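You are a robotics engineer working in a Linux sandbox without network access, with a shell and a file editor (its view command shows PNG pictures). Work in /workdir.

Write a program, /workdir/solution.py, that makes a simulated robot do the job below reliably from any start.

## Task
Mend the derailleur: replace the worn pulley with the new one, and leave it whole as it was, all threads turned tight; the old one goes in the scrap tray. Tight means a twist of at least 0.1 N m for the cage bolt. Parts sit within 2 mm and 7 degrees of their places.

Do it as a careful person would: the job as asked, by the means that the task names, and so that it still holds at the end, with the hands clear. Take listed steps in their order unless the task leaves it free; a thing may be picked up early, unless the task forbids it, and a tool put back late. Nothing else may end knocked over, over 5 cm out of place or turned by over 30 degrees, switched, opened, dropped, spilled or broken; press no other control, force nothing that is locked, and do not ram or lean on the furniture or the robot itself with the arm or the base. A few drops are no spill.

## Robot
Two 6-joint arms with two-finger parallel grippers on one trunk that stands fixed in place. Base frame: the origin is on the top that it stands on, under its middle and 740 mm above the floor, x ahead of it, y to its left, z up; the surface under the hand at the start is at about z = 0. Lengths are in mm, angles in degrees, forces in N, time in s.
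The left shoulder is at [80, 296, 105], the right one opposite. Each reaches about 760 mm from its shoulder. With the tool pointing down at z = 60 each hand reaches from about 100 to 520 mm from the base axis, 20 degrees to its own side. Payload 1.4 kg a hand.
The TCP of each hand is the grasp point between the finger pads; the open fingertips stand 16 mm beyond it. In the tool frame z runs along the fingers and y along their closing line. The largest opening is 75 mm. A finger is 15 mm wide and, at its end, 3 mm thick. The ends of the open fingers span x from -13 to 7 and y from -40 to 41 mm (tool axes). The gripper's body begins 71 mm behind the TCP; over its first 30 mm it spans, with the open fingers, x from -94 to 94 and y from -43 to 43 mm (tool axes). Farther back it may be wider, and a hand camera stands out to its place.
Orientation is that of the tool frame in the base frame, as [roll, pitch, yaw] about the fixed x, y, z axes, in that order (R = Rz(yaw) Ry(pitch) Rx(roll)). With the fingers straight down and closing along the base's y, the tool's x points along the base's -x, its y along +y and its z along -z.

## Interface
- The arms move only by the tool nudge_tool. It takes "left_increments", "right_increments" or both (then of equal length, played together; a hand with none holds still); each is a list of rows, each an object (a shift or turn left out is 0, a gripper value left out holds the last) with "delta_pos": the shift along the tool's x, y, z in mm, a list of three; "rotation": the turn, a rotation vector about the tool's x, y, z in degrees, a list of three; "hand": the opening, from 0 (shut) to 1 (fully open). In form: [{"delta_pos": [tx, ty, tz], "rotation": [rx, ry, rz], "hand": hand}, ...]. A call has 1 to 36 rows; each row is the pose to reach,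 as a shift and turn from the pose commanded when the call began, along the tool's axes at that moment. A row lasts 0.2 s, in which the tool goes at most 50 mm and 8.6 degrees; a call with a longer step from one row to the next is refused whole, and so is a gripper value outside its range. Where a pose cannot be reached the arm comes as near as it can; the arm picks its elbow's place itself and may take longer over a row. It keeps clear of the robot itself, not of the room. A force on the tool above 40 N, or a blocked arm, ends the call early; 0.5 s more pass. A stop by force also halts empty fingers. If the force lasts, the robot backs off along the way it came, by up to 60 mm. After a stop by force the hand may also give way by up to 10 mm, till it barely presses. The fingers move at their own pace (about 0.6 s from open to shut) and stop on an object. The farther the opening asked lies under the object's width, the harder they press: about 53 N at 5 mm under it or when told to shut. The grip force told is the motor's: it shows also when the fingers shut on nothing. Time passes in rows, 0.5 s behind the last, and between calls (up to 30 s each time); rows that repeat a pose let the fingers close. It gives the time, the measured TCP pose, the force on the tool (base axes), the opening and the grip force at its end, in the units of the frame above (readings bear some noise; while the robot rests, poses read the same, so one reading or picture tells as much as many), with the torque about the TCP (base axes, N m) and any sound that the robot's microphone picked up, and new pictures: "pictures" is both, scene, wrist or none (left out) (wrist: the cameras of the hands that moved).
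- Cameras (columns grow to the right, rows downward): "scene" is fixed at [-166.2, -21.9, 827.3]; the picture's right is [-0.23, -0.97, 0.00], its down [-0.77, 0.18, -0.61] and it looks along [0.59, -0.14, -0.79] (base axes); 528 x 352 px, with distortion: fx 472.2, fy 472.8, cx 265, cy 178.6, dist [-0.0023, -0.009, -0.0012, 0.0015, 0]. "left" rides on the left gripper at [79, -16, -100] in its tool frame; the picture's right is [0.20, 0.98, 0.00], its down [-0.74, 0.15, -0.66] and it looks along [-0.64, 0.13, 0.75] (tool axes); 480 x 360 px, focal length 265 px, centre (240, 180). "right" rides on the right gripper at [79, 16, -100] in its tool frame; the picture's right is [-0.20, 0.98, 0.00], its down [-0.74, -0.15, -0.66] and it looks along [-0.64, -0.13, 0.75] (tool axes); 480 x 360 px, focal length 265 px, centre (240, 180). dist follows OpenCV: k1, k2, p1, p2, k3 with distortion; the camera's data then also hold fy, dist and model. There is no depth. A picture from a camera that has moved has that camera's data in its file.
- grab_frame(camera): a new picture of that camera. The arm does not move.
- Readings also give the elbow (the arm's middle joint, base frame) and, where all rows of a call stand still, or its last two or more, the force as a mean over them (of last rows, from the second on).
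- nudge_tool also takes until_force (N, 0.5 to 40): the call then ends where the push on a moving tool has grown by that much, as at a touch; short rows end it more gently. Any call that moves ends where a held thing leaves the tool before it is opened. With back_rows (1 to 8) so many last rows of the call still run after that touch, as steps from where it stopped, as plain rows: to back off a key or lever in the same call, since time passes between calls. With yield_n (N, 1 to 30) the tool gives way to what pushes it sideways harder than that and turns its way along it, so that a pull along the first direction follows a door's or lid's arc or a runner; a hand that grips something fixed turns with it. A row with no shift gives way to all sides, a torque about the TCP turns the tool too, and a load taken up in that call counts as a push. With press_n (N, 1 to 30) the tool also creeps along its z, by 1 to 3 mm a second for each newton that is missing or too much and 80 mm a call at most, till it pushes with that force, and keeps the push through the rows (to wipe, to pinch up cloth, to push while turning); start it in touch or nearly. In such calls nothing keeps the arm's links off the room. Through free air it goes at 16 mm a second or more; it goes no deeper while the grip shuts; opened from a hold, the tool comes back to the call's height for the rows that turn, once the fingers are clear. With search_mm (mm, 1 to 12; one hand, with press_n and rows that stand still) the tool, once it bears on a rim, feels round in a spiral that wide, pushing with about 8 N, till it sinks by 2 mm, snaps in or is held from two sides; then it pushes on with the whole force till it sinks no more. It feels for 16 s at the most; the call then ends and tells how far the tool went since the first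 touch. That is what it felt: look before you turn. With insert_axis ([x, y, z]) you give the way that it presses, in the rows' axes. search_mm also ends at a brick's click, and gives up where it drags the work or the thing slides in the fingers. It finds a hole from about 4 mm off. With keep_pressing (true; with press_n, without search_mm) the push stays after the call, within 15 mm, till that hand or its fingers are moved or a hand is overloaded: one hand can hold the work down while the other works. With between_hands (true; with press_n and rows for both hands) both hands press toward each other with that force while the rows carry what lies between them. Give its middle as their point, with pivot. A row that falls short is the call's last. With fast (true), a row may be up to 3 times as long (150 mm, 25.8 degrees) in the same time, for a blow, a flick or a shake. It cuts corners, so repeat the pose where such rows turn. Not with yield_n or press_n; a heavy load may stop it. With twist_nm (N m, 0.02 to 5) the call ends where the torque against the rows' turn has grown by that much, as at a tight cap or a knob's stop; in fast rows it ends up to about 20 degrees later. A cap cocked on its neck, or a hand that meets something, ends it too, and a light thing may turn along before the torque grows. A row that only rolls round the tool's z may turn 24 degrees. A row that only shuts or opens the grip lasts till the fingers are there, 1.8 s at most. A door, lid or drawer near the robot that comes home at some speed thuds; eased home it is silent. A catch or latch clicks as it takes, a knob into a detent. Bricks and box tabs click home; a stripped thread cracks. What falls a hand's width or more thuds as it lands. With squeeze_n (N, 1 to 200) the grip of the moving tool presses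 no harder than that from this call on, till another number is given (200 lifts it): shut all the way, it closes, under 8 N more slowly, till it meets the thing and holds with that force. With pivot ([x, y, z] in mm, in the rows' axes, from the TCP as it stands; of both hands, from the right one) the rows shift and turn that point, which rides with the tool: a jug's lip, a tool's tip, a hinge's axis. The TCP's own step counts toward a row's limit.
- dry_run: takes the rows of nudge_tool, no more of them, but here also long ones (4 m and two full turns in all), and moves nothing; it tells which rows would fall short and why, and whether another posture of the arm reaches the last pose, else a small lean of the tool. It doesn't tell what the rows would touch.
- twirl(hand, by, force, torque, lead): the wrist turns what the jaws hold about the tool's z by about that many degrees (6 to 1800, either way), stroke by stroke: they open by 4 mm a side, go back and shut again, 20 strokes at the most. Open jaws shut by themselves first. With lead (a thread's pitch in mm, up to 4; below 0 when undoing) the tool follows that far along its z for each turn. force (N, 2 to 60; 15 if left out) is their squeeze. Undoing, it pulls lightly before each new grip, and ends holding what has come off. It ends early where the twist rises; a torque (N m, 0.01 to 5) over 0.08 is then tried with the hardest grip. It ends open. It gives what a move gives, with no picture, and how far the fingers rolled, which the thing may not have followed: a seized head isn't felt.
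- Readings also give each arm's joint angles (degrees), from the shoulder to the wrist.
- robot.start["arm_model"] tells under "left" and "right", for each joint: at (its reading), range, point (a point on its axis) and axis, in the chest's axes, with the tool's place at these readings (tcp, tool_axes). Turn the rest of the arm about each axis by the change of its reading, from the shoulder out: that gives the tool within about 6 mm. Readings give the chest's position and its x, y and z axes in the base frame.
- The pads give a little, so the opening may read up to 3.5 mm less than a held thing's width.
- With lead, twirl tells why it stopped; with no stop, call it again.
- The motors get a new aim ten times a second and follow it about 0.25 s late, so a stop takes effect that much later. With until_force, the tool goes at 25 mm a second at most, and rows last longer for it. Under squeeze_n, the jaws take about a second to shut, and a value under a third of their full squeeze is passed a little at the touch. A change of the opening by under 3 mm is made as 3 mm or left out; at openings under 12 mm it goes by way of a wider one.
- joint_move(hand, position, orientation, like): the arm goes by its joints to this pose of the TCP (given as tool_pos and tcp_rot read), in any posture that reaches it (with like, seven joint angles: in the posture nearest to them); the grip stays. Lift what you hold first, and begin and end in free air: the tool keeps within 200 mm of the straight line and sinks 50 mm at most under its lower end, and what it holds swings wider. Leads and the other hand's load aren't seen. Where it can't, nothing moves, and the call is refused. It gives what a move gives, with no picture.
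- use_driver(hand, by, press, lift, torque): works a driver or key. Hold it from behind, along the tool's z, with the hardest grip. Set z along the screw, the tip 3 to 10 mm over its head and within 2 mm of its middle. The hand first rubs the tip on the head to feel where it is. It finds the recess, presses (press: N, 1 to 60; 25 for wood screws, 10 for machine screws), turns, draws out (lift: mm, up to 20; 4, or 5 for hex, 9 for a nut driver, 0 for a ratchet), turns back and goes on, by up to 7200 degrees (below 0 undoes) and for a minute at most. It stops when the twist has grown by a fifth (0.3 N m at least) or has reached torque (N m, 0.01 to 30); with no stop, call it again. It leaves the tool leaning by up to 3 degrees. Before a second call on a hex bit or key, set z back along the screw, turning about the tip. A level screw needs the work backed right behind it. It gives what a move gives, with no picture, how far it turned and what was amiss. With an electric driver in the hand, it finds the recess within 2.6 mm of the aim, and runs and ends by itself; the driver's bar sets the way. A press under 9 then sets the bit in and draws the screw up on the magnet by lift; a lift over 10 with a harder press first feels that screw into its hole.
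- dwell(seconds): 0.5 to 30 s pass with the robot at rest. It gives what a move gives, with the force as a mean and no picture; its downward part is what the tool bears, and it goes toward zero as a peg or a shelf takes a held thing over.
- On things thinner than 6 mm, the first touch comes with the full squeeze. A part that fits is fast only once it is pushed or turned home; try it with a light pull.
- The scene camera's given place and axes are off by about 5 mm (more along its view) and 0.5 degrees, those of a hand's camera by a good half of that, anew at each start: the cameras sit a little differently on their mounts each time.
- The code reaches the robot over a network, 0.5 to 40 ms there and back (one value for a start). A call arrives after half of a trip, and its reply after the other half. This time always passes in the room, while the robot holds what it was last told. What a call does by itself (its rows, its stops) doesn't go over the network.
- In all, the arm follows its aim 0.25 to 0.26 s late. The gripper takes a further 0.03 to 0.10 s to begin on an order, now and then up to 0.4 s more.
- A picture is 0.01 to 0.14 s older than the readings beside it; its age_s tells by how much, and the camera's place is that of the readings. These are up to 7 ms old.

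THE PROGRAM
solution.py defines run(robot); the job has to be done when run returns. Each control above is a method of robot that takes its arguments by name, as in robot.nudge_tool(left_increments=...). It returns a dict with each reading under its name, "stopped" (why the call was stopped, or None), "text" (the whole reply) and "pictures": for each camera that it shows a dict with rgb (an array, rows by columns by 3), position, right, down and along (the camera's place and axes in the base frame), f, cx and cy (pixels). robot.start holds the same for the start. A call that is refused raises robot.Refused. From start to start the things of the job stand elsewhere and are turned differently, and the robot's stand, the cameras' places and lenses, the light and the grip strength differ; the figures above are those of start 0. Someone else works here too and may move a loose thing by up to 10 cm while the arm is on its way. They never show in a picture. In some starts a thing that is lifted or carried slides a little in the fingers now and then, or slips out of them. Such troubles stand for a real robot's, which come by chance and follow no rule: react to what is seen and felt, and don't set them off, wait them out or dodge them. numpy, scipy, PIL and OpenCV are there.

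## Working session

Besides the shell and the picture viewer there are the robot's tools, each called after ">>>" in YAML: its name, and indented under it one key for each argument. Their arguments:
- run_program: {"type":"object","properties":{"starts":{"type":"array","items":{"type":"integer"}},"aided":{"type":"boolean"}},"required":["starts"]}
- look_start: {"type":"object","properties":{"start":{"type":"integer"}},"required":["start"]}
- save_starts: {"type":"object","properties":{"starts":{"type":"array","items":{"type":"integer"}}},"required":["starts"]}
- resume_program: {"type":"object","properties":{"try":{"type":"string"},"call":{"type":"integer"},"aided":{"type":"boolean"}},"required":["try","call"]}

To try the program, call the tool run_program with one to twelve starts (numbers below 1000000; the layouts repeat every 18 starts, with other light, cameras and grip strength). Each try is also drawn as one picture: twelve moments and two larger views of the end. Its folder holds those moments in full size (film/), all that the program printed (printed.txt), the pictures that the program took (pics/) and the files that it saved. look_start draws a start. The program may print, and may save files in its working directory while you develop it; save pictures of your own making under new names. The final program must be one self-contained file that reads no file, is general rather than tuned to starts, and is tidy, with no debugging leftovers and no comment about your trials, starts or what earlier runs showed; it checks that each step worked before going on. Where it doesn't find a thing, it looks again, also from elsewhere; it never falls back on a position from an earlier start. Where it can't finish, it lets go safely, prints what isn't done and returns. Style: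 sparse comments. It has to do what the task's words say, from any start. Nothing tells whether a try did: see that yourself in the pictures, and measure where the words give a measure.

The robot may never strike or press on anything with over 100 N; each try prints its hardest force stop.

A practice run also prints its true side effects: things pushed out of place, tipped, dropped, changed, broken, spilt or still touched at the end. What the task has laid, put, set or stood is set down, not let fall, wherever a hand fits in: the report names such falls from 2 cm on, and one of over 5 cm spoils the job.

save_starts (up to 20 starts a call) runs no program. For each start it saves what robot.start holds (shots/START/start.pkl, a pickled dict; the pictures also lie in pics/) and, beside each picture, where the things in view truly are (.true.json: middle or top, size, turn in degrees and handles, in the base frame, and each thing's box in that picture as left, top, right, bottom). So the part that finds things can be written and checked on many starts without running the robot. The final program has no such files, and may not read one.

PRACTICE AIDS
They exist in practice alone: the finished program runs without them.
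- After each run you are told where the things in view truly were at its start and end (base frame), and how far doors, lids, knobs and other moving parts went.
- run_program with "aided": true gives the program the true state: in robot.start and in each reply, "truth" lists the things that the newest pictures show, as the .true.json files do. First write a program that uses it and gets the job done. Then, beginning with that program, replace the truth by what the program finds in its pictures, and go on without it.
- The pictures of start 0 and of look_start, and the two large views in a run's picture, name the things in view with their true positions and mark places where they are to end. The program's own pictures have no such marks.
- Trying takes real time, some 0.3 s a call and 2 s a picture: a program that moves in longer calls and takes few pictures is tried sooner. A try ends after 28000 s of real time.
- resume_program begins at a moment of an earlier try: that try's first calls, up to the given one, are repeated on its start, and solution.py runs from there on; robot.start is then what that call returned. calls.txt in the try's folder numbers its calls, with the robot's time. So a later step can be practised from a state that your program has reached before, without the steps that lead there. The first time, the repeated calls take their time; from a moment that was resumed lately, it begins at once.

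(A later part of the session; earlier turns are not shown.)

```bash
cd /workdir; cat src/a_geom.py src/b_vision.py; cat src/z_dev.py; cat tr.sh mk.sh pv.py tmp/a7.py
```

```text
"""Replaces a derailleur's worn pulley with the right hand, guided by its hand camera."""
from itertools import chain

import cv2
import numpy as np
from scipy.spatial.transform import Rotation

UP = np.array([0., 0., 1.])
TIP = 16.0
OPEN = 75.0
CAMERA_POS = np.array([79., 16., -100.])
CAMERA_ROT = Rotation.from_matrix(np.array(
    [[-0.2021, 0.9794, 0.0], [-0.7383, -0.1524, -0.657], [-0.6434, -0.1328, 0.7539]]).T).as_matrix()


class Trouble(Exception):
    pass


def turn(vector):
    return Rotation.from_rotvec(vector, degrees=True).as_matrix()


def turn_vector(matrix):
    return Rotation.from_matrix(matrix).as_rotvec(degrees=True)


def spin(angle):
    return turn([0, 0, angle])


def unit(v):
    return np.asarray(v, float) / (np.linalg.norm(v) + 1e-12)


def heading(v):
    return float(np.degrees(np.arctan2(v[1], v[0])))


def wrap(angle, period=360.0):
    return (angle + period / 2) % period - period / 2


def down(yaw):
    """Fingers down; the camera then looks toward the heading yaw."""
    return spin(yaw) @ np.diag([-1., 1., -1.])


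class Pose:
    def __init__(self, p=(0, 0, 0), R=np.eye(3)):
        self.p, self.R = np.array(p, float), np.array(R, float)

    def __matmul__(self, other):
        return Pose(self.p + self.R @ other.p, self.R @ other.R)

    def __call__(self, points):
        return np.asarray(points, float) @ self.R.T + self.p

    def inverse(self):
        return Pose(-self.R.T @ self.p, self.R.T)

    def plus(self, step):
        """Shifted by step[:3] and turned on the spot by step[3:6], both in the outer axes."""
        return Pose(self.p + step[:3], turn(step[3:6]) @ self.R)

    def minus(self, other):
        return np.r_[self.p - other.p, turn_vector(self.R @ other.R.T)]

    def shifted(self, by):
        return Pose(self.p + by, self.R)

    def raised(self, by):
        return Pose(self.p + UP * by, self.R)

    def at_height(self, z):
        return Pose([self.p[0], self.p[1], z], self.R)

    @property
    def tilt(self):
        return float(np.degrees(np.arccos(min(1.0, abs(self.R[2, 2])))))


def line(a, b, n):
    return [a.plus(b.minus(a) * k / n) for k in range(1, n + 1)]


# ---------------------------------------------------------------- outlines

BRIGHT, DARK = np.full(3, 1 / 3), np.full(3, -1 / 3)
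STEEL_ON_BLUE = np.array([0.6, 0.3, 0.0])
BLUE_ON_TABLE = np.array([-0.8, 0.0, 0.4])
RED = np.array([0.65, -0.7, 0.0])


class Edges:
    """Points on outlines that run anticlockwise, with tangents and the colour step from outside to inside.
    The top of a side wall (wall 1) counts only where that wall is turned away, its foot (-1) only where it shows."""

    def __init__(self, points, tangents, step, name, wall=1):
        n = len(points)
        self.points, self.tangents = np.asarray(points, float), np.asarray(tangents, float)
        self.step = np.broadcast_to(step, (n, 3))
        self.name = np.broadcast_to(np.asarray(name, object), n)
        self.wall = np.broadcast_to(wall, n)

    def fields(self):
        return self.points, self.tangents, self.step, self.name, self.wall

    def __add__(self, other):
        return Edges(*(np.concatenate(pair) for pair in zip(self.fields(), other.fields())))

    def __getitem__(self, which):
        return Edges(*(field[which] for field in self.fields()))

    def placed(self, pose):
        return Edges(pose(self.points), self.tangents @ pose.R.T, self.step, self.name, self.wall)


def join(parts):
    parts = list(parts)
    return sum(parts[1:], parts[0])


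def path(corners, counts, step, name, wall=1, trim=0.1):
    corners = np.asarray(corners, float)
    points, tangents = [], []
    for a, b, n in zip(corners[:-1], corners[1:], np.broadcast_to(counts, len(corners) - 1)):
        for k in range(n):
            points.append(a + (b - a) * (trim + (1 - 2 * trim) * (k + 0.5) / n))
            tangents.append(unit(b - a))
    return Edges(points, tangents, step, name, wall)


def arc(centre, radius, n, step, name, wall=1, span=(0, 360)):
    a = np.radians(span[0] + (span[1] - span[0]) * (np.arange(n) + 0.5) / n)
    return Edges(np.c_[np.cos(a), np.sin(a), 0 * a] * radius + centre,
                 np.c_[-np.sin(a), np.cos(a), 0 * a], step, name, wall)


def hexagon(centre, flat, n, step, name):
    a = np.radians(30 + 60 * np.arange(7))
    return path(np.c_[np.cos(a), np.sin(a), 0 * a] * flat / 0.866 + centre, n, step, name, trim=0.15)


def teeth(z, tip, tip_half, root_half, step, name):
    tooth = path([[20, -root_half, z], [tip, -tip_half, z], [tip, tip_half, z], [20, root_half, z]],
                 [2, 1, 2], step, name, trim=0.15)
    return join(tooth.placed(Pose(R=spin(k * TOOTH))) for k in range(11))


# The derailleur's frame: origin on the table under the guide pulley, x toward the other pulley.
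TOOTH = 360 / 11
SPAN = 72.0
PULLEY_Z, PLATE_Z, HEAD_Z, RIB_Z = 62.0, 76.0, 81.0, 87.0
STAND = join([hexagon([x, y, 10.2], 4.4, 2, STEEL_ON_BLUE, 'screw') for x in (-38, 59.7) for y in (28.3, 91.2)]
             + [hexagon([18, 78, 47.35], 6.4, 3, BRIGHT, 'knuckle'),
                path([[-49, 16.9, 6.6], [71.2, 16.9, 6.6], [71.2, 102.2, 6.6], [-49, 102.2, 6.6], [-49, 16.9, 6.6]],
                     14, BLUE_ON_TABLE, 'base', trim=0.03)])
STAND_COVER = [(64, (0, 0), (0, 0), 26), (60, (0, 0), (SPAN, 0), 11), (58, (-17, 14), (-17, 14), 16),
               (45, (-17, 14), (18, 78), 15), (32, (-17, 14), (18, 78), 16), (20, (18, 78), (18, 78), 13),
               (38, (18, 78), (46, 88), 5)]
# Pulleys have their origin at the foot of the bore, the plate at the middle of its top face.
GUIDE = teeth(6.68, 26.05, 1.78, 2.7, BRIGHT, 'guide')
WORN = teeth(6.5, 24.78, 0.78, 1.54, DARK, 'worn') + join(
    arc([0, 0, z], 17.3, 11, DARK, 'worn', wall) for z, wall in ((6.5, 1), (3.5, -1)))
NEW = teeth(6.65, 26.0, 1.66, 2.6, RED, 'new') + arc([0, 0, 10.65], 9.04, 20, -RED, 'ring', wall=0)
PLATE = join([arc([-SPAN / 2, 0, 0], 14.7, 30, BRIGHT, 'plate', span=(37, 323)),
              arc([SPAN / 2, 0, 0], 14.7, 30, BRIGHT, 'plate', span=(-143, 143)),
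              path([[-20, -7.8, 0], [20, -7.8, 0]], 12, BRIGHT, 'plate', trim=0),
              path([[20, 7.8, 0], [-20, 7.8, 0]], 12, BRIGHT, 'plate', trim=0)])
INNER = join([arc([SPAN, 0, 62], 12.7, 24, DARK, 'inner', span=(-135, 135)),
              path([[29, -7.8, 62], [60, -7.8, 62]], 8, DARK, 'inner', trim=0),
              path([[60, 7.8, 62], [29, 7.8, 62]], 8, DARK, 'inner', trim=0)])
PLATE_COVER = [(-1, (-36, 0), (-36, 0), 16), (-1, (36, 0), (36, 0), 16), (-1, (-36, 0), (36, 0), 9)] + [
    (z, (-11, 0), (11, 0), 3.5) for z in (4, 8, 11)]
PLATE_SEAT = Pose([SPAN / 2, 0, PLATE_Z])
FLANGE = arc([0, 0, 0.6], 6.67, 24, DARK, 'flange', wall=0)
# The finger on the tool's +y side, shut: far root, far tip, near tip, outer tip, knee, shoulder.
FINGER = np.array([[-51.1, 1.87, -37.4], [-6.6, 0, 15.2], [5.45, 0.2, 15.95], [6.14, 2.64, 16.1],
                   [6.2, 7.45, -11.3], [6.4, 23.6, -50.3]])
# Upright columns, each given as height, two ends and radius.
STAND_SOLIDS = [(73, (0, 0), (0, 0), 26.5), (76, (0, 0), (SPAN, 0), 13), (59, (-17, 14), (-17, 14), 17),
                (48, (-17, 14), (18, 78), 17), (43, (18, 78), (48, 89), 7), (43, (18, 78), (14, 104), 7)]
LEAFLET_SIZE, LEAFLET_FACE = (420, 265), unit([0, -2, 1])


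def off_line(points, a, b):
    """Level distances from a segment."""
    d, points = np.subtract(b, a), points[..., :2] - a
    along = np.clip(points @ d / (d @ d + 1e-9), 0, 1)
    return np.linalg.norm(points - along[..., None] * d, axis=-1)


def covered(points, eye, cover):
    """Which points lie behind level capsules, each given as height, two ends and radius."""
    hidden = np.zeros(len(points), bool)
    for z, a, b, radius in cover:
        t = (z - points[:, 2]) / (eye[2] - points[:, 2])
        hidden |= (t > 1e-3) & (off_line(points + t[:, None] * (eye - points), a, b) < radius)
    return hidden


def moved_cover(cover, pose):
    return [(pose([*a, z])[2], pose([*a, z])[:2], pose([*b, z])[:2], r) for z, a, b, r in cover]


def finger_edges(width):
    parts = []
    for side in (-1, 1):
        corners = (FINGER + [0, width / 2, 0]) * [1, side, 1]
        corners[0] = corners[1] + 0.7 * (corners[0] - corners[1])
        far = int(width > (15 if side < 0 else 50))
        part = path(corners, [40 * far, 6 * far, 2 * (width > 8), 14, 24], DARK, 'finger', 0, 0.08)
        part.tangents = part.tangents * -side
        parts.append(part)
    return join(parts)


def hand_points(width):
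    """Points on fingers, body, camera and wrist, in the fingertips' frame."""
    sections = (0, 7, 3), (13, 18, 5), (27, 30, 8), (40, 41, 13), (53, 52, 19), (66, 94, 24)
    fingers = [[x, side * (width / 2 + y), -back] for back, far, thick in sections
               for x in np.linspace(-far, 6.5, 2 + far // 16) for side in (-1, 1) for y in (0, thick)]
    body = [[x, y, -back] for x in range(-94, 11, 26) for y in (-43, -15, 15, 43) for back in (87, 117)]
    camera = [[x, y, -back] for x in (40, 72, 102) for y in (0, 32) for back in (108, 141)]
    wrist = [[x - 44, y, -back] for x, y in ((40, 0), (-40, 0), (0, 40), (0, -40)) for back in (150, 190, 230)]
    return np.array(fingers + body + camera + wrist, float)

# ---------------------------------------------------------------- fitting outlines to pictures

class Picture:
    def __init__(self, data, width=OPEN):
        self.rgb = np.asarray(data['rgb'])
        self.image = cv2.GaussianBlur(self.rgb.astype(np.float32), (0, 0), 0.7)
        self.gain = np.clip(110 / (cv2.GaussianBlur(self.image.mean(2), (0, 0), 3) + 10), 1, 3)
        self.f, self.centre = float(data['f']), np.array([data['cx'], data['cy']], float)
        self.width = width
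        self.blocked = np.zeros(self.rgb.shape[:2], np.uint8)
        self.camera = None

    def pixels(self, points):
        """Of points in the camera's frame."""
        return self.centre + self.f * points[..., :2] / np.maximum(points[..., 2:], 1.0)

    def project(self, points):
        return self.pixels(self.camera.inverse()(points))

    def colours(self, pixels, order=cv2.INTER_CUBIC):
        at = (pixels - 0.5).astype(np.float32)
        return cv2.remap(self.image, at[..., 0], at[..., 1], order, borderMode=cv2.BORDER_REPLICATE)

    def cells(self, pixels):
        at = np.clip(pixels, 0, np.subtract(self.blocked.shape[::-1], 1)).astype(int)
        return at[..., 1], at[..., 0]

    def free(self, pixels):
        inside = (pixels > 3) & (pixels < np.subtract(self.blocked.shape[::-1], 3))
        return inside.all(-1) & (self.blocked[self.cells(pixels)] == 0)

    def block(self, points, margin=3):
        """Masks the hull of points in the camera's frame."""
        hull = cv2.convexHull(np.round(self.pixels(points)).astype(np.int32))
        cv2.fillConvexPoly(self.blocked, hull, 1)
        cv2.polylines(self.blocked, [hull], True, 1, 2 * margin)

    def block_fingers(self, mount):
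        body = np.vstack([FINGER, [[6, 26, -70], [-55, 0, -60], [6, 0, -62]]]) + [0, self.width / 2, -TIP]
        for side in (-1, 1):
            for piece in ([0, 1, 2, 3, 4, 8], [0, 4, 5, 6, 7, 8]):
                self.block(mount.inverse()(body[piece] * [1, side, 1]))
        self.blocked[int(self.centre[1] + 0.39 * self.f):] = 1

    def outline(self, edges, view, cover=()):
        """Pixels, outward normals and visibility of edges whose frame lies at view in the camera's."""
        pixels = self.pixels(view(edges.points))
        along = self.pixels(view(edges.points + 0.1 * edges.tangents)) - pixels
        along /= np.linalg.norm(along, axis=1, keepdims=True) + 1e-12
        eye = view.inverse().p
        sight = eye - edges.points
        facing = (edges.tangents[:, 1] * sight[:, 0] - edges.tangents[:, 0] * sight[:, 1]) / sight[:, 2]
        seen = self.free(pixels) & ~covered(edges.points, eye, cover) & (edges.wall * (facing - 0.08) <= 0)
        return pixels, along[:, ::-1] * [-1, 1], seen

    def find_steps(self, pixels, normals, step, reach):
        """Offsets along the normals to the best colour steps, and their strengths."""
        s = np.arange(-reach - 1, reach + 1.01, 0.5)
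        line = pixels[:, None] + s[None, :, None] * normals[:, None]
        across = (normals[:, ::-1] * [1, -1])[:, None]
        profile = np.einsum('nsc,nc->ns', sum(self.colours(line + k * across) for k in (-0.7, 0, 0.7)) / 3, step)
        slope = profile[:, :-2] - profile[:, 2:]
        left, middle, right, s = slope[:, :-2], slope[:, 1:-1], slope[:, 2:], s[2:-2]
        score = np.where((middle >= left) & (middle >= right), middle * np.exp(-0.6 * (s / reach) ** 2), 0)
        best = np.arange(len(pixels)), score.argmax(1)
        bend = np.minimum(left[best] - 2 * middle[best] + right[best], -1e-6)
        offset = s[best[1]] + np.clip(0.25 * (left[best] - right[best]) / bend, -0.5, 0.5)
        return offset, np.where(score[best] > 0, middle[best], 0) * self.gain[self.cells(pixels)]

    def match(self, pixels, normals, step, shifts):
        """How well an outline agrees with the picture at each of the shifts, from -1 to 1."""
        at = pixels[None] + shifts[:, None]
        change = self.colours(at - 1.3 * normals, cv2.INTER_LINEAR) - self.colours(at + 1.3 * normals, cv2.INTER_LINEAR)
        return (np.tanh(np.einsum('knc,nc->kn', change, step) * self.gain[self.cells(at)] / 35) * self.free(at)).mean(1)


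def pixel_grid(reach, pitch=1.0):
    s = np.arange(-reach, reach + 0.01, pitch)
    return np.stack(np.meshgrid(s, s), -1).reshape(-1, 2)


class Fit:
    """Least squares for parameters x, from the prior x = 0 with the given covariance.
    layout(x) lists (picture, edges, view, cover) for all that is to be matched."""
    NOISE = 0.3

    def __init__(self, layout, covariance, search=0, reaches=(3, 2, 1.5, 1.5)):
        self.layout = layout
        self.prior = np.linalg.inv(covariance)
        self.x = np.zeros(len(covariance))
        self.information = np.zeros_like(self.prior)
        self.names, self.good = np.zeros(0, object), np.zeros(0, bool)
        shift = self.best_shift(search) if search else 0.0
        for reach in reaches:
            self.improve(reach, shift)
            shift = 0.0
        self.covariance = np.linalg.inv(self.prior + self.information)

    def best_shift(self, search):
        shifts = pixel_grid(search, 1.0 if search < 10 else 1.5)
        total = -0.02 * (shifts ** 2).sum(1) / search ** 2
        for picture, edges, view, cover in self.layout(self.x):
            pixels, normals, seen = picture.outline(edges, view, cover)
            if seen.any():
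                total = total + seen.sum() / 100 * picture.match(pixels[seen], normals[seen], edges.step[seen], shifts)
        return shifts[total.argmax()]

    def pixels(self, x):
        return np.vstack([picture.pixels(view(edges.points)) for picture, edges, view, _ in self.layout(x)])

    def improve(self, reach, shift):
        rows = []
        for picture, edges, view, cover in self.layout(self.x):
            pixels, normals, seen = picture.outline(edges, view, cover)
            pixels = pixels + shift
            offset, strength = picture.find_steps(pixels, normals, edges.step, reach)
            rows.append((pixels + offset[:, None] * normals, normals, seen & picture.free(pixels), strength,
                         np.sign(edges.step.sum(1).round(2)), edges.name))
        found, normals, seen, strength, glare, names = (np.concatenate(column) for column in zip(*rows))
        now = self.pixels(self.x)
        slopes = np.stack([((self.pixels(self.x + 0.01 * d) - now) * normals).sum(1) / 0.01
                           for d in np.eye(len(self.x))] + [glare], 1)
        gap = ((found - now) * normals).sum(1)
        # The last unknown is how far bright things spread over dark ones.
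        prior = np.pad(self.prior, (0, 1))
        prior[-1, -1] = 1 / 0.2 ** 2
        trust = seen * np.clip((strength - 5) / 8, 0, 1)
        noise = max(self.NOISE, reach / 5)
        weight = trust / noise ** 2
        for _ in range(5):
            normal = slopes.T @ (slopes * weight[:, None])
            step = np.linalg.solve(normal + prior, slopes.T @ (weight * gap) - prior @ np.r_[self.x, 0])
            miss = gap - slopes @ step
            weight = trust / noise ** 2 / (1 + (miss / (1.5 * noise)) ** 2) ** 2
        self.x = self.x + step[:-1]
        self.information = normal[:-1, :-1] - np.outer(normal[:-1, -1], normal[-1, :-1]) / (normal + prior)[-1, -1]
        self.names, self.good = names[seen], ((trust > 0.3) & (abs(miss) < 0.6))[seen]

    def count(self, *names):
        return int(self.good[np.isin(self.names, names)].sum() if names else self.good.sum())

    def share(self, *names):
        return self.count(*names) / max(1, np.isin(self.names, names).sum() if names else len(self.good))


def spread(*sigmas):
    return np.diag(np.square(np.hstack(sigmas), dtype=float))


def find_mount(pictures):
    """The camera's pose in the fingertips' frame, from the outlines of the fingers."""
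    nominal = Pose(CAMERA_POS - [0, 0, TIP], CAMERA_ROT)
    fingers = [finger_edges(picture.width).placed(Pose([0, 0, -TIP])) for picture in pictures]
    start = nominal
    for search, reaches in ((16, (5, 4, 3)), (0, (3, 2, 1.5, 1.5))):
        fit = Fit(lambda x: [(picture, edges, start.plus(x).inverse(), ()) for picture, edges in zip(pictures, fingers)],
                  spread([4] * 3, [0.2] * 3), search, reaches)
        start = Pose(start.plus(fit.x).p, nominal.R) if search else start.plus(fit.x)
    return start, fit.share()



# ---- development wrapper
import pickle, sys, types, io, traceback, time as _time
np.set_printoptions(suppress=True, precision=2, linewidth=200)
CONFIG = {}
exec(open('/workdir/config.py').read(), CONFIG)
_mod = sys.modules['sol'] = types.ModuleType('sol')
for _c in (Pose, Edges, Grid, Table, Chain, Arm, Job, Bench, Picture, Pulley, Plate):
    _c.__module__ = 'sol'; setattr(_mod, _c.__name__, _c)
Table.red.__module__ = Table.dark.__module__ = 'sol'
LOG = open('trace.txt', 'w'); PICS = []; STATE = dict(calls=0, job=None, truth=None)
def say(*a): print(*a, file=LOG, flush=True)
def where():
    j = STATE['job']; p = j.arm.pose if j.frame is None else j.frame.inverse() @ j.arm.pose
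    yaw = heading(-p.R[:, 0]); return np.r_[p.p, turn_vector(p.R @ down(yaw).T)[:2], yaw].round(1)
class Spy:
    def __init__(self, robot): self.robot = robot; self.start = robot.start; self.Refused = robot.Refused
    def nudge_tool(self, **k):
        STATE['calls'] += 1; return self.robot.nudge_tool(**k)
    def dwell(self, **k):
        STATE['calls'] += 1; return self.robot.dwell(**k)
    def grab_frame(self, **k):
        STATE['calls'] += 1; r = self.robot.grab_frame(**k); STATE['truth'] = r.get('truth'); return r
def callers(): return '<'.join(f.name for f in traceback.extract_stack()[-3:-10:-1] if not f.name.startswith(('_', '<', 'run', 'attempt', 'go', 'exec')) or f.name == 'run_in')
_play = Arm.play
def _play2(self, aims, widths=None, touching=False, **o):
    try: _play(self, aims, widths, touching, **o)
    finally: _tell(self, aims)
def _tell(self, aims):
    r = self.reply
    extra = [l for l in r['text'].split('\n') if l.strip() and not l.strip().startswith(("left_", "right_", "chest", "time_s", "right joints", "stopped", "left joints", "stops so far"))]
    say(STATE['calls'], f"{r['time_s']:.0f}s", callers(), len(aims), where(), 'F', r['right_contact_force'], 'Mz', r['right_wrist_torque'][2], 'w', r['right_width'], r['stopped'] or '', extra or '')
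Arm.play = _play2
_picture = Arm.picture
def _picture2(self):
    p = _picture(self); PICS.append(dict(call=STATE['calls'], pic=p, who=callers(), truth=STATE['truth'])); j = STATE['job']
    say(STATE['calls'], 'picture', len(PICS) - 1, callers())
    for t in STATE['truth'] or []:
        if 'centre' in t and any(n in t['name'] for n in ('pulley', 'bolt', 'plate')):
            key = (t['name'], tuple(t['centre']), t['yaw'], t['tilt'])
            if key not in STATE.setdefault('told', set()):
                STATE['told'].add(key); g = STATE.get('guide')
                if t['name'] == 'guide pulley' and g is None: STATE['guide'] = g = Pose([*t['centre'][:2], 0], spin(-45))
                say('      truth', t['name'], g.inverse()(t['centre']).round(1) if g else t['centre'], t['yaw'], t['tilt'])
    return p
Arm.picture = _picture2
_init = Fit.__init__
def _init2(self, *a, **k): _init(self, *a, **k); STATE.setdefault('fits', []).append(self)
Fit.__init__ = _init2
def watch(owner, name, tell):
    f = owner[name] if isinstance(owner, dict) else getattr(owner, name)
    def _g(*a, **k):
        STATE['fits'] = []; r = f(*a, **k); fits = STATE['fits']; best = max(fits, key=lambda f: f.count()) if fits else None
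        say('     ', name, *(('n', best.count(), round(best.share(), 2)) if best else ()), *tell(r, best, *a)); return r
    owner.__setitem__(name, _g) if isinstance(owner, dict) else setattr(owner, name, _g)
def told(p):
    if p is None: return ('None',)
    d = STATE['job'].frame.inverse() @ p; return d.p.round(1), 'axis', np.degrees(np.arcsin(d.R[:2, 2])).round(1), 'yaw', round(heading(d.R[:, 0]), 1)
watch(Bench, 'look', lambda r, f, *a: ('corr', f.x.round(1), 'at', where()))
watch(Job, 'gauge', lambda r, f, j, p, x, e: ('expected', round(e, 2), 'now', round(j.heights[x], 2)))
watch(globals(), 'fit_part', lambda r, f, *a: (a[1].name[0], *(told(r) if len(a) < 8 or r is None else ('in hand', r.p.round(1), 'axis', np.degrees(np.arcsin(r.R[:2, 2])).round(1), round(heading(r.R[:, 0]), 1)))))
watch(Bench, 'plan', lambda r, f, *a: told(r and r[-1] @ Pose(R=down(0))))
watch(Bench, 'free_spot', lambda r, f, *a: told(r))
watch(Table, 'tray', lambda r, f, *a: told(r))
watch(Table, 'leaflet', lambda r, f, *a: told(r))
watch(Table, 'spots', lambda r, f, *a: [told(p)[0] for p in r])
_print = print
def print(*a, **k):
    _print(*a, **k)
    if 'file' not in k: say('PRINT', *a)
def run(robot):
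    spy = Spy(robot); first = 0
    if CONFIG.get('state') and 'arm_model' not in robot.start or CONFIG.get('force'):
        first, STATE['calls'], STATE['guide'], job = pickle.load(open('/workdir/runs/' + CONFIG['state'], 'rb')); job.arm.robot = spy
    else: job = Job(spy)
    STATE['job'] = job; steps = job.steps(); t0 = _time.time()
    try:
        for k, (name, step) in enumerate(steps):
            if k < first or k in CONFIG.get('skip', ()): continue
            if k > CONFIG.get('last', 99): break
            job.arm.robot = None; keep = job.arm.reply; job.arm.reply = {a: b for a, b in keep.items() if a not in ('pictures', 'truth')}
            pickle.dump((k, STATE['calls'], STATE.get('guide'), job), open(f'step{k}.pkl', 'wb')); job.arm.robot = spy
            say('=====', k, name, 'after call', STATE['calls'], round(_time.time() - t0))
            if not job.attempt(lambda: CONFIG.get('instead', {}).get(k, lambda job, g: step())(job, globals())): raise Trouble('gave up')
        print('ran through')
    except Exception as e:
        print('FAILED in', name, 'call', STATE['calls'], repr(e)[:200]); say(traceback.format_exc())
    try: job.attempt(job.withdraw)
    finally:
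        say('=====', 'end', STATE['calls'], round(_time.time() - t0))
        pickle.dump(dict(frame=job.frame and (job.frame.p, job.frame.R), mount=(job.arm.mount.p, job.arm.mount.R), pics=[dict(call=e['call'], who=e['who'], truth=e['truth'], rgb=e['pic'].rgb, cam=(e['pic'].camera.p, e['pic'].camera.R), width=e['pic'].width) for e in PICS]), open('pics.pkl', 'wb'))
# usage: tr.sh run step [until] [filter]
for T in runs/$1*/trace.txt; do echo "## $T"; sed -n "/===== $2 /,/===== ${3:-end} /p" $T | grep -vE "settle|truth (cage|guide|worn)| picture |travel<|leave<|look n|withdraw|^ *(File|~|\^|CONFIG)" | grep -E "${4:-.}" | sed 's/go<move<//; s/<take_new//; s/<pick / /; s/Mz [-0-9.]* //; s/  */ /g; s/\[ /[/g' | cut -c1-170; done
cd /workdir; python3 build.py d_find.py e_job.py f_job.py $1 && python3 -m py_compile solution.py
import sys,pickle,glob,numpy as np,cv2
from off import module
from dev import tile
m=module('d_find.py','e_job.py','f_job.py')
def load(run):
    d=glob.glob(f'/workdir/runs/{run}*')[0] if not run.startswith('/') else run
    return pickle.load(open(d+'/pics.pkl','rb'))
def picture(S,i):
    e=S['pics'][i]; p=m.Picture(dict(rgb=e['rgb'],f=265.2,cx=240,cy=180),e['width']); p.camera=m.Pose(*e['cam']); p.block_fingers(m.Pose(*S['mount'])); return p
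def show(run,idx,box=(90,0,390,210),s=2,cols=3,over=False,gamma=.8):
    S=load(run); ims=[]
    for i in idx:
        p=picture(S,i); x0,y0,x1,y1=box
        im=cv2.resize((255*(p.rgb[y0:y1,x0:x1]/255.)**gamma).astype(np.uint8),None,fx=s,fy=s,interpolation=cv2.INTER_CUBIC)
        if over:
            b=m.Bench.__new__(m.Bench); b.on_post,b.plate_on=over
            e,c=b.outline(); px,n,seen=p.outline(e,p.camera.inverse()@m.Pose(*S['frame']),c)
            for u in px[seen]: cv2.circle(im,tuple(((u-[x0,y0])*s).astype(int).tolist()),1,(0,255,0),-1)
        cv2.putText(im,f"{i} {S['pics'][i]['who'].replace('picture<','')[:34]}",(3,14),0,.5,(255,255,0)); ims.append(im)
    tile(ims,cols,'/workdir/tmp/m.png')
import sys,glob; sys.path.insert(0,'/workdir')
from pv import *
np.set_printoptions(suppress=True,precision=1,linewidth=200)
for d in sorted(glob.glob('runs/03[239]*')):
    try: S=load('/workdir/'+d)
    except Exception: continue
    rows=[]; after=None; before=None
    for k,e in enumerate(S['pics']):
        T=e['truth'] or []
        P=[t for t in T if t['name']=='cage plate']; B=[t for t in T if t['name']=='cage bolt']
        if not P or len(B)<2: continue
        P=P[0]; pose=m.Pose(P['centre'],m.spin(P['yaw'])); b=sorted([pose.inverse()(t['centre']) for t in B],key=lambda v:v[0])
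        o=np.r_[b[0][:2]+[36,0],b[1][:2]-[36,0]]
        if 'return_plate' in e['who'] and P['centre'][2]>85 or 'grip_and_lift<take<return' in e['who']: rows.append(o)
        elif 'return_plate' in e['who'] and P['centre'][2]<10: before=o
        elif 'return_plate' in e['who'] and after is None and rows: after=[t['tilt'] for t in B]
    if rows: print(d[5:],'table',before,'hand',np.mean(rows,0),len(rows),'tilts after',after)
```

```bash
cd /workdir; ls runs | tail -30; sed -n "/===== 2 /,/===== 3 /p" runs/039_start28/trace.txt | grep -vE "picture |travel<|leave<" | sed 's/go<move<//; s/  */ /g; s/\[ /[/g' | cut -c1-150 | head -120
```

```text
031_start12
031_start15
031_start2
031_start4
032_start0
033_start10
033_start12
033_start15
033_start2
033_start3
033_start4
034_start10
034_start11
034_start12
034_start15
034_start16
034_start2
035_start2
036_start2
037_start2
038_start2
039_start20
039_start23
039_start25
039_start28
039_start29
039_start30
039_start33
039_start34
040_start2
===== 2 undoing the second cage bolt after call 123 179
 look n 92 0.71 corr [-0.4 0.7 -0.4 0.2 0. -0. ] at [69.2 -0.5 103.3 0.5 0.4 -78.8]
127 168s move<servo<come_to_bolt<undo 1 [71.7 -0.2 87.8 -0.2 0.2 -79.2] F [0.8, -1.5, 2.0] Mz 0.02 w 21.0 
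 look n 77 0.65 corr [-0.3 -0.6 -0.1 0.1 -0.1 -0.1] at [71.9 -0.9 87.6 -0.1 0.2 -79.3]
 gauge n 24 1.0 expected 0.0 now 0.16
129 169s move<grip_flange<undo 1 [71.7 -0.8 78.1 -0.1 0.3 -79.4] F [0.5, 0.0, -0.4] Mz -0.01 w 21.0 
130 170s move<grip_flange<undo 5 [72.8 -0.8 76.5 0.2 -0.4 -79.5] F [1.0, -1.6, 7.2] Mz -0.02 w 21.0 
131 172s fingers<grip_flange<undo 3 [71.9 1.2 76.4 0.3 -0.7 -79.2] F [-0.4, -1.2, 3.0] Mz 0.01 w 11.8 
132 178s roll<undo 31 [74.7 -1.7 76.2 -1.1 -1.9 156.2] F [-2.5, 0.8, 4.8] Mz 0.0 w 11.8 
133 180s fingers<turn_back<undo 3 [75. -1.9 76.1 -1.1 -2.1 156.6] F [-1.6, 0.0, 4.7] Mz -0.01 w 21.0 
134 180s move<turn_back<undo 1 [74.3 0.8 84.3 0.2 -0.7 156.2] F [-2.0, 0.4, -0.5] Mz -0.06 w 21.0 
135 184s roll<turn_back<undo 13 [75.1 1. 84.9 1. 0.7 -79.2] F [0.6, -0.6, 0.6] Mz -0.01 w 21.0 
 truth cage bolt [72.1 0. 75. ] -174.0 0
 look n 62 0.56 corr [-0.3 -0.6 -0.6 0.1 0. -0.2] at [75.1 0.8 84.4 0.9 0.8 -79.3]
 gauge n 24 1.0 expected 0.68 now 0.73
137 184s move<grip_flange<undo 1 [71.4 1.2 76.6 0.3 0. -79.2] F [0.3, 0.0, 0.2] Mz 0.03 w 21.0 
138 185s move<settle<grip_flange<undo 1 [71.9 0.1 77.7 -0. -0. -79.2] F [0.1, -0.7, -0.9] Mz -0.03 w 21.0 
139 187s fingers<grip_flange<undo 3 [72.5 -0.1 78.8 -0.1 -0.1 -79.2] F [0.5, 0.8, 1.5] Mz -0.06 w 7.0 
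140 190s roll<undo 13 [73.8 -2. 79.2 -1.4 -1. 156.7] F [-1.7, -1.7, -1.6] Mz -0.06 w 6.2 
141 191s fingers<turn_back<undo 3 [73.5 -1.5 79.4 -1.4 -1. 156.7] F [-0.5, 0.4, 0.1] Mz -0.05 w 21.3 
142 192s move<turn_back<undo 1 [73. 0.1 85.2 -0.3 -0.1 156.5] F [-0.5, 0.2, -0.5] Mz 0.0 w 21.3 
143 195s roll<turn_back<undo 13 [72.7 1.2 87.2 1.1 0.6 -79. ] F [-1.7, 0.1, -0.9] Mz 0.04 w 21.3 
 truth cage bolt [72.1 0. 76. ] 81.0 0
 look n 71 0.62 corr [-0.4 -0.7 -0.5 0.1 -0. -0.1] at [72.7 1. 87.2 1.1 0.6 -79. ]
 gauge n 24 1.0 expected 1.26 now 1.33
145 196s move<grip_flange<undo 1 [71.1 -0.2 76.8 0.1 0.3 -79. ] F [0.3, 0.1, 0.7] Mz -0.02 w 21.3 
146 198s fingers<grip_flange<undo 3 [72.2 -0.2 76.7 0.1 -0.1 -79. ] F [0.7, -0.7, 1.6] Mz -0.03 w 12.3 
147 201s roll<undo 13 [72.7 -1.2 77.1 -1.2 -1.2 156.6] F [0.1, 0.3, 1.1] Mz 0.04 w 12.3 
148 202s fingers<turn_back<undo 3 [71.7 -0.5 76.5 -1. -0.8 156.9] F [-0.5, -1.1, -0.4] Mz 0.0 w 21.3 
149 203s move<turn_back<undo 1 [72.3 1. 87.2 0.2 -0.5 157.1] F [1.0, 1.1, 0.0] Mz -0.02 w 21.3 
150 206s roll<turn_back<undo 13 [73.9 1.3 88.3 1.2 0.6 -79.2] F [-0.1, 0.5, -0.3] Mz 0.03 w 21.3 
 truth cage bolt [72.1 0. 76. ] -49.0 0
 look n 70 0.61 corr [-0.4 -0.1 -0.3 -0. -0. -0. ] at [73.5 1.6 88.4 1.1 0.5 -79.1]
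 gauge n 24 1.0 expected 1.86 now 1.98
152 207s move<grip_flange<undo 1 [72.1 -0.1 78.1 0.2 0.1 -79.2] F [0.8, -1.5, -0.2] Mz 0.05 w 21.3 
153 208s fingers<grip_flange<undo 3 [71.5 0.1 78. 0. -0.2 -79.2] F [1.3, -0.5, 0.3] Mz 0.02 w 12.0 
154 212s roll<undo 13 [72.1 -0.7 78.3 -1. -1.2 156.6] F [1.2, -0.1, 1.1] Mz -0.02 w 12.0 
155 213s fingers<turn_back<undo 3 [72.2 -0.9 78.2 -1.1 -1.1 156.5] F [-0.3, 0.4, 0.4] Mz 0.0 w 21.0 
156 214s move<turn_back<undo 1 [71.4 1. 85.2 -0. -0.3 156.5] F [-0.1, 0.4, -1.2] Mz -0.03 w 21.0 
157 217s roll<turn_back<undo 13 [73.2 1.9 86.7 1.2 0.7 -79. ] F [-0.4, -0.6, 0.1] Mz 0.04 w 21.0 
 truth cage bolt [72.1 0. 77. ] -174.0 0
 look n 64 0.57 corr [-0.3 -0.4 -0.2 0.1 -0.1 -0.1] at [73.5 1.7 86.7 1.3 0.8 -79.1]
 gauge n 24 1.0 expected 2.51 now 2.62
159 218s move<grip_flange<undo 1 [72.7 -0.6 78.8 0.2 -0.1 -79. ] F [1.0, -1.1, 0.6] Mz -0.02 w 21.0 
160 219s fingers<grip_flange<undo 3 [72.5 -1.3 78.4 0. -0.1 -79.5] F [-2.0, 0.6, 0.3] Mz -0.03 w 12.3 
161 222s roll<undo 13 [72.1 -1.3 79.2 -1.3 -0.6 156.7] F [0.2, 0.4, 0.4] Mz -0.03 w 12.0 
162 224s fingers<turn_back<undo 3 [71.6 -0.9 78.8 -1.2 -0.9 156.6] F [-0.2, 0.1, 0.3] Mz 0.03 w 21.0 
163 224s move<turn_back<undo 1 [71.7 0.9 88.6 0. -0.1 156.4] F [1.1, 1.2, -0.2] Mz -0.03 w 21.0 
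164 228s roll<turn_back<undo 13 [72.3 1.6 90.1 1.3 0.7 -79.1] F [-0.3, -0.3, 0.0] Mz 0.03 w 21.0 
 truth cage bolt [72.1 0. 77. ] 67.0 0
 look n 71 0.6 corr [-0.5 -0.3 -0.3 0.2 -0.1 -0.1] at [72.1 1.5 90. 1.4 0.7 -79.1]
 gauge n 24 1.0 expected 3.14 now 3.19
166 228s move<grip_flange<undo 1 [72. 0.2 78.3 0.2 -0.1 -79.2] F [1.0, -0.5, 0.4] Mz -0.01 w 21.0 
167 230s fingers<grip_flange<undo 3 [72.4 -0.2 77.8 0. -0.3 -79.3] F [-1.0, -0.2, -0.2] Mz -0.02 w 12.3 
168 234s roll<undo 13 [73. -1.6 78.4 -1.4 -0.6 156.4] F [0.1, -0.3, 0.1] Mz -0.02 w 12.0 
169 235s fingers<turn_back<undo 3 [72.4 -1.4 77.3 -1.2 -0.9 156.5] F [0.6, -0.3, 0.8] Mz -0.02 w 21.0 
170 235s move<turn_back<undo 1 [72.8 0.1 87.5 -0. -0.2 156.6] F [-0.2, -0.1, 0.0] Mz 0.03 w 21.0 
171 239s roll<turn_back<undo 13 [73.2 1.1 89.1 1.2 0.8 -79.3] F [-0.1, 0.0, 0.0] Mz 0.0 w 21.0 
 truth cage bolt [72.1 0. 78. ] -55.0 0
 look n 69 0.6 corr [-0.2 -0.6 -0.1 0. -0.1 -0.1] at [73.6 1. 89.2 1. 0.7 -79.3]
 gauge n 24 1.0 expected 3.72 now 3.73
173 239s move<grip_flange<undo 1 [71.4 -0.2 79.1 -0.1 0.3 -79.1] F [0.1, -0.1, 1.3] Mz 0.03 w 21.0 
174 241s fingers<grip_flange<undo 3 [72. 0.2 79.3 -0.2 -0.2 -79.1] F [0.2, 0.2, 0.8] Mz 0.02 w 12.3 
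175 244s roll<undo 13 [72.9 -1.2 79.8 -1.6 -1. 156.4] F [0.8, 0.1, 1.3] Mz 0.02 w 12.0 
176 245s fingers<turn_back<undo 3 [72.5 -1.2 79.7 -1.4 -0.8 156.6] F [1.3, 0.1, -0.6] Mz 0.02 w 21.0 
177 246s move<turn_back<undo 1 [73.2 -0.1 87.7 -0.2 -0.6 156.5] F [-0.5, 0.6, -0.3] Mz 0.01 w 21.0 
178 249s roll<turn_back<undo 13 [74.4 1.1 89.7 1.2 0.5 -79.3] F [-0.1, 0.4, 0.3] Mz -0.03 w 21.0 
 truth cage bolt [72.1 0. 78. ] -176.0 0
 look n 68 0.58 corr [-0.3 -0.1 -0.1 -0. -0.1 -0. ] at [74. 1.4 89.6 1.2 0.5 -79.2]
 gauge n 22 0.92 expected 4.25 now 4.27
180 250s move<grip_flange<undo 1 [71.3 -1.1 80.2 0.2 0.2 -79. ] F [0.4, 0.2, 1.3] Mz 0.07 w 21.0 
181 251s move<settle<grip_flange<undo 1 [71.3 0.6 79.7 -0. -0.1 -78.9] F [-0.3, -0.3, 0.1] Mz -0.01 w 21.0 
182 252s fingers<grip_flange<undo 3 [71.8 0.6 79.7 -0. -0.1 -79. ] F [-0.3, -0.3, 0.2] Mz 0.0 w 12.3 
183 255s roll<undo 13 [72.9 -1.1 80.1 -1.7 -1.1 156.8] F [-1.0, -0.2, 0.1] Mz -0.01 w 12.3 
184 257s fingers<turn_back<undo 3 [72.5 -0.7 80.3 -1.6 -0.9 157.1] F [0.1, -1.0, -0.4] Mz 0.01 w 21.3 
185 257s move<turn_back<undo 1 [71.7 1.5 89.3 0.1 -0.4 157.5] F [0.1, -0.3, 0.1] Mz -0.01 w 21.3 
186 260s roll<turn_back<undo 13 [72.4 2.5 91.2 1.6 0.7 -79. ] F [0.6, -0.1, -1.4] Mz 0.03 w 21.3 
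 truth cage bolt [72.1 0. 79. ] 63.0 0
 look n 71 0.6 corr [-0.1 -0.7 -0.3 0. -0. -0.1] at [72.9 2.1 91.1 1.5 0.8 -79.1]
 gauge n 21 0.88 expected 4.8 now 4.77
188 261s move<grip_flange<undo 1 [70.8 0.5 80.9 -0.2 0.3 -79.4] F [0.9, -1.3, -0.5] Mz 0.01 w 21.3 
189 262s move<settle<grip_flange<undo 1 [72.4 -0.2 79.7 0. 0. -78.9] F [0.0, 0.1, -0.3] Mz -0.05 w 21.3 
190 264s fingers<grip_flange<undo 3 [72.7 -0.5 79.6 0.1 -0. -78.8] F [0.6, 0.5, -0.2] Mz -0.01 w 12.3 
191 267s roll<undo 13 [73.6 -1.9 80.3 -1.2 -1.1 157. ] F [-0.8, -0.1, 0.5] Mz -0.05 w 12.3 
192 268s fingers<turn_back<undo 3 [73.4 -1.6 80.2 -1.2 -1.1 157.1] F [0.4, 0.0, 0.7] Mz 0.01 w 21.3 
193 269s move<turn_back<undo 1 [73.4 0.6 88.6 0. -0.2 157.2] F [0.9, -0.2, 0.6] Mz -0.03 w 21.3 
194 272s roll<turn_back<undo 13 [74.2 2.1 89.6 1.4 0.8 -79.1] F [0.5, 0.0, 0.6] Mz 0.03 w 21.3 
 truth cage bolt [72.1 0. 79. ] -59.0 0
 look n 70 0.61 corr [-0.3 -0.1 -0.3 0. -0.1 -0. ] at [73.7 2.3 89.6 1.5 0.7 -79.1]
 gauge n 22 0.92 expected 5.29 now 5.17
196 273s move<grip_flange<undo 1 [70.9 -0.4 79.7 0.1 0.3 -79.4] F [1.0, -0.3, 0.6] Mz -0.02 w 21.3 
197 273s move<settle<grip_flange<undo 1 [72.4 0.4 80.3 0.1 -0.1 -79. ] F [0.4, -0.1, -0.3] Mz 0.0 w 21.3 
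198 275s fingers<grip_flange<undo 3 [71.9 0.4 80.1 -0.2 -0.2 -79. ] F [0.3, -0.3, -0.6] Mz -0.01 w 12.3 
199 278s roll<undo 13 [74.7 1.2 83.3 -1. -1.3 157. ] F [1.1, 0.3, 0.4] Mz -0.01 w 12.3 
200 279s fingers<turn_back<undo 3 [74.6 1.1 83.2 -1. -1.3 157. ] F [-0.3, -0.3, 1.0] Mz 0.0 w 21.3 
201 280s move<turn_back<undo 1 [72.8 0. 90.8 0.1 -0.2 157.3] F [-0.1, -0.1, -0.9] Mz -0.02 w 21.3 
202 283s roll<turn_back<undo 13 [73.5 0.2 91.9 1.4 0.5 -79.2] F [0.5, -0.4, -0.3] Mz -0.01 w 21.3 
 truth cage bolt [76.4 7.1 81. ] 173.0 54
 look n 74 0.61 corr [0. 0. 0.1 0.1 -0.2 -0.1] at [73.6 0.5 92.3 1.4 0.5 -79.2]
 gauge n 8 0.33 expected 5.69 now 4.05
204 284s move<grip_flange<undo 1 [71.9 0.2 79.2 -0.1 -0.1 -79.4] F [1.5, 0.8, 0.1] Mz 0.01 w 21.3 
205 286s fingers<grip_flange<undo 3 [72.5 0.4 78.9 0.1 -0.2 -79.2] F [-0.6, -0.1, 0.0] Mz -0.02 w 0.8 
206 289s roll<undo 13 [72.5 0.1 79. -1.5 -0.7 156.7] F [0.3, -0.2, 0.6] Mz -0.03 w 0.8 
207 290s fingers<turn_back<undo 3 [72.5 -0.2 78.4 -1.2 -0.9 156.6] F [-0.5, -0.3, 0.4] Mz 0.0 w 21.0 
208 291s move<turn_back<undo 1 [73. 0.7 89.1 0.3 -0. 156.9] F [-1.5, 0.3, -0.6] Mz -0.05 w 21.0 
209 294s roll<turn_back<undo 13 [73. 1. 90.7 1.5 0.6 -78.9] F [0.2, -0.6, 0.1] Mz -0.01 w 21.0 
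 truth cage bolt [89.1 -2.8 7. ] -23.0 180
 truth worn pulley [72.8 0.7 67. ] -45.0 0
 look n 71 0.6 corr [-0.2 -0.2 -0.3 0. 0. -0.2] at [73. 0.6 90.4 1.5 0.6 -79.1]
 gauge n 7 0.29 expected 4.58 now 3.75
211 295s move<grip_flange<undo 1 [70.7 -0.3 77.4 0.1 0.3 -79.1] F [0.4, 0.9, 0.5] Mz 0.02 w 21.0 
212 296s move<settle<grip_flange<undo 1 [72.2 -0.2 78.9 -0.3 -0.2 -79. ] F [-1.8, -0.2, 0.1] Mz 0.02 w 21.0 
213 297s fingers<grip_flange<undo 3 [73.7 -0.1 79.8 -0.2 -0.3 -79.2] F [-0.1, 0.1, -0.2] Mz 0.01 w 0.0 
214 300s roll<undo 13 [73.9 0.1 80.5 -1.4 -1.2 156.7] F [0.4, 0.5, -0.3] Mz -0.02 w 0.0 
215 302s fingers<turn_back<undo 3 [73.7 0.3 80.5 -1.4 -1.2 156.7] F [0.1, -0.1, -0.1] Mz 0.0 w 21.0 
216 302s move<turn_back<undo 1 [72.5 0.6 88.6 -0.2 -0.4 156.5] F [-0.3, -0.1, 0.4] Mz 0.0 w 21.0 
217 306s roll<turn_back<undo 13 [73.7 -0.6 90. 1.3 0.6 -79.4] F [-2.3, 1.0, -0.7] Mz 0.03 w 21.0 
 look n 73 0.62 corr [-0.1 1. -0. 0.1 -0.1 0.1] at [73. 0.4 90.2 1.4 0.6 -79.2]
 gauge n 5 0.21 expected 4.28 now 4.28
219 306s move<grip_flange<undo 1 [70.3 1.2 79.6 0.3 0.4 -78.9] F [0.2, 0.8, -1.4] Mz 0.02 w 21.0 
```

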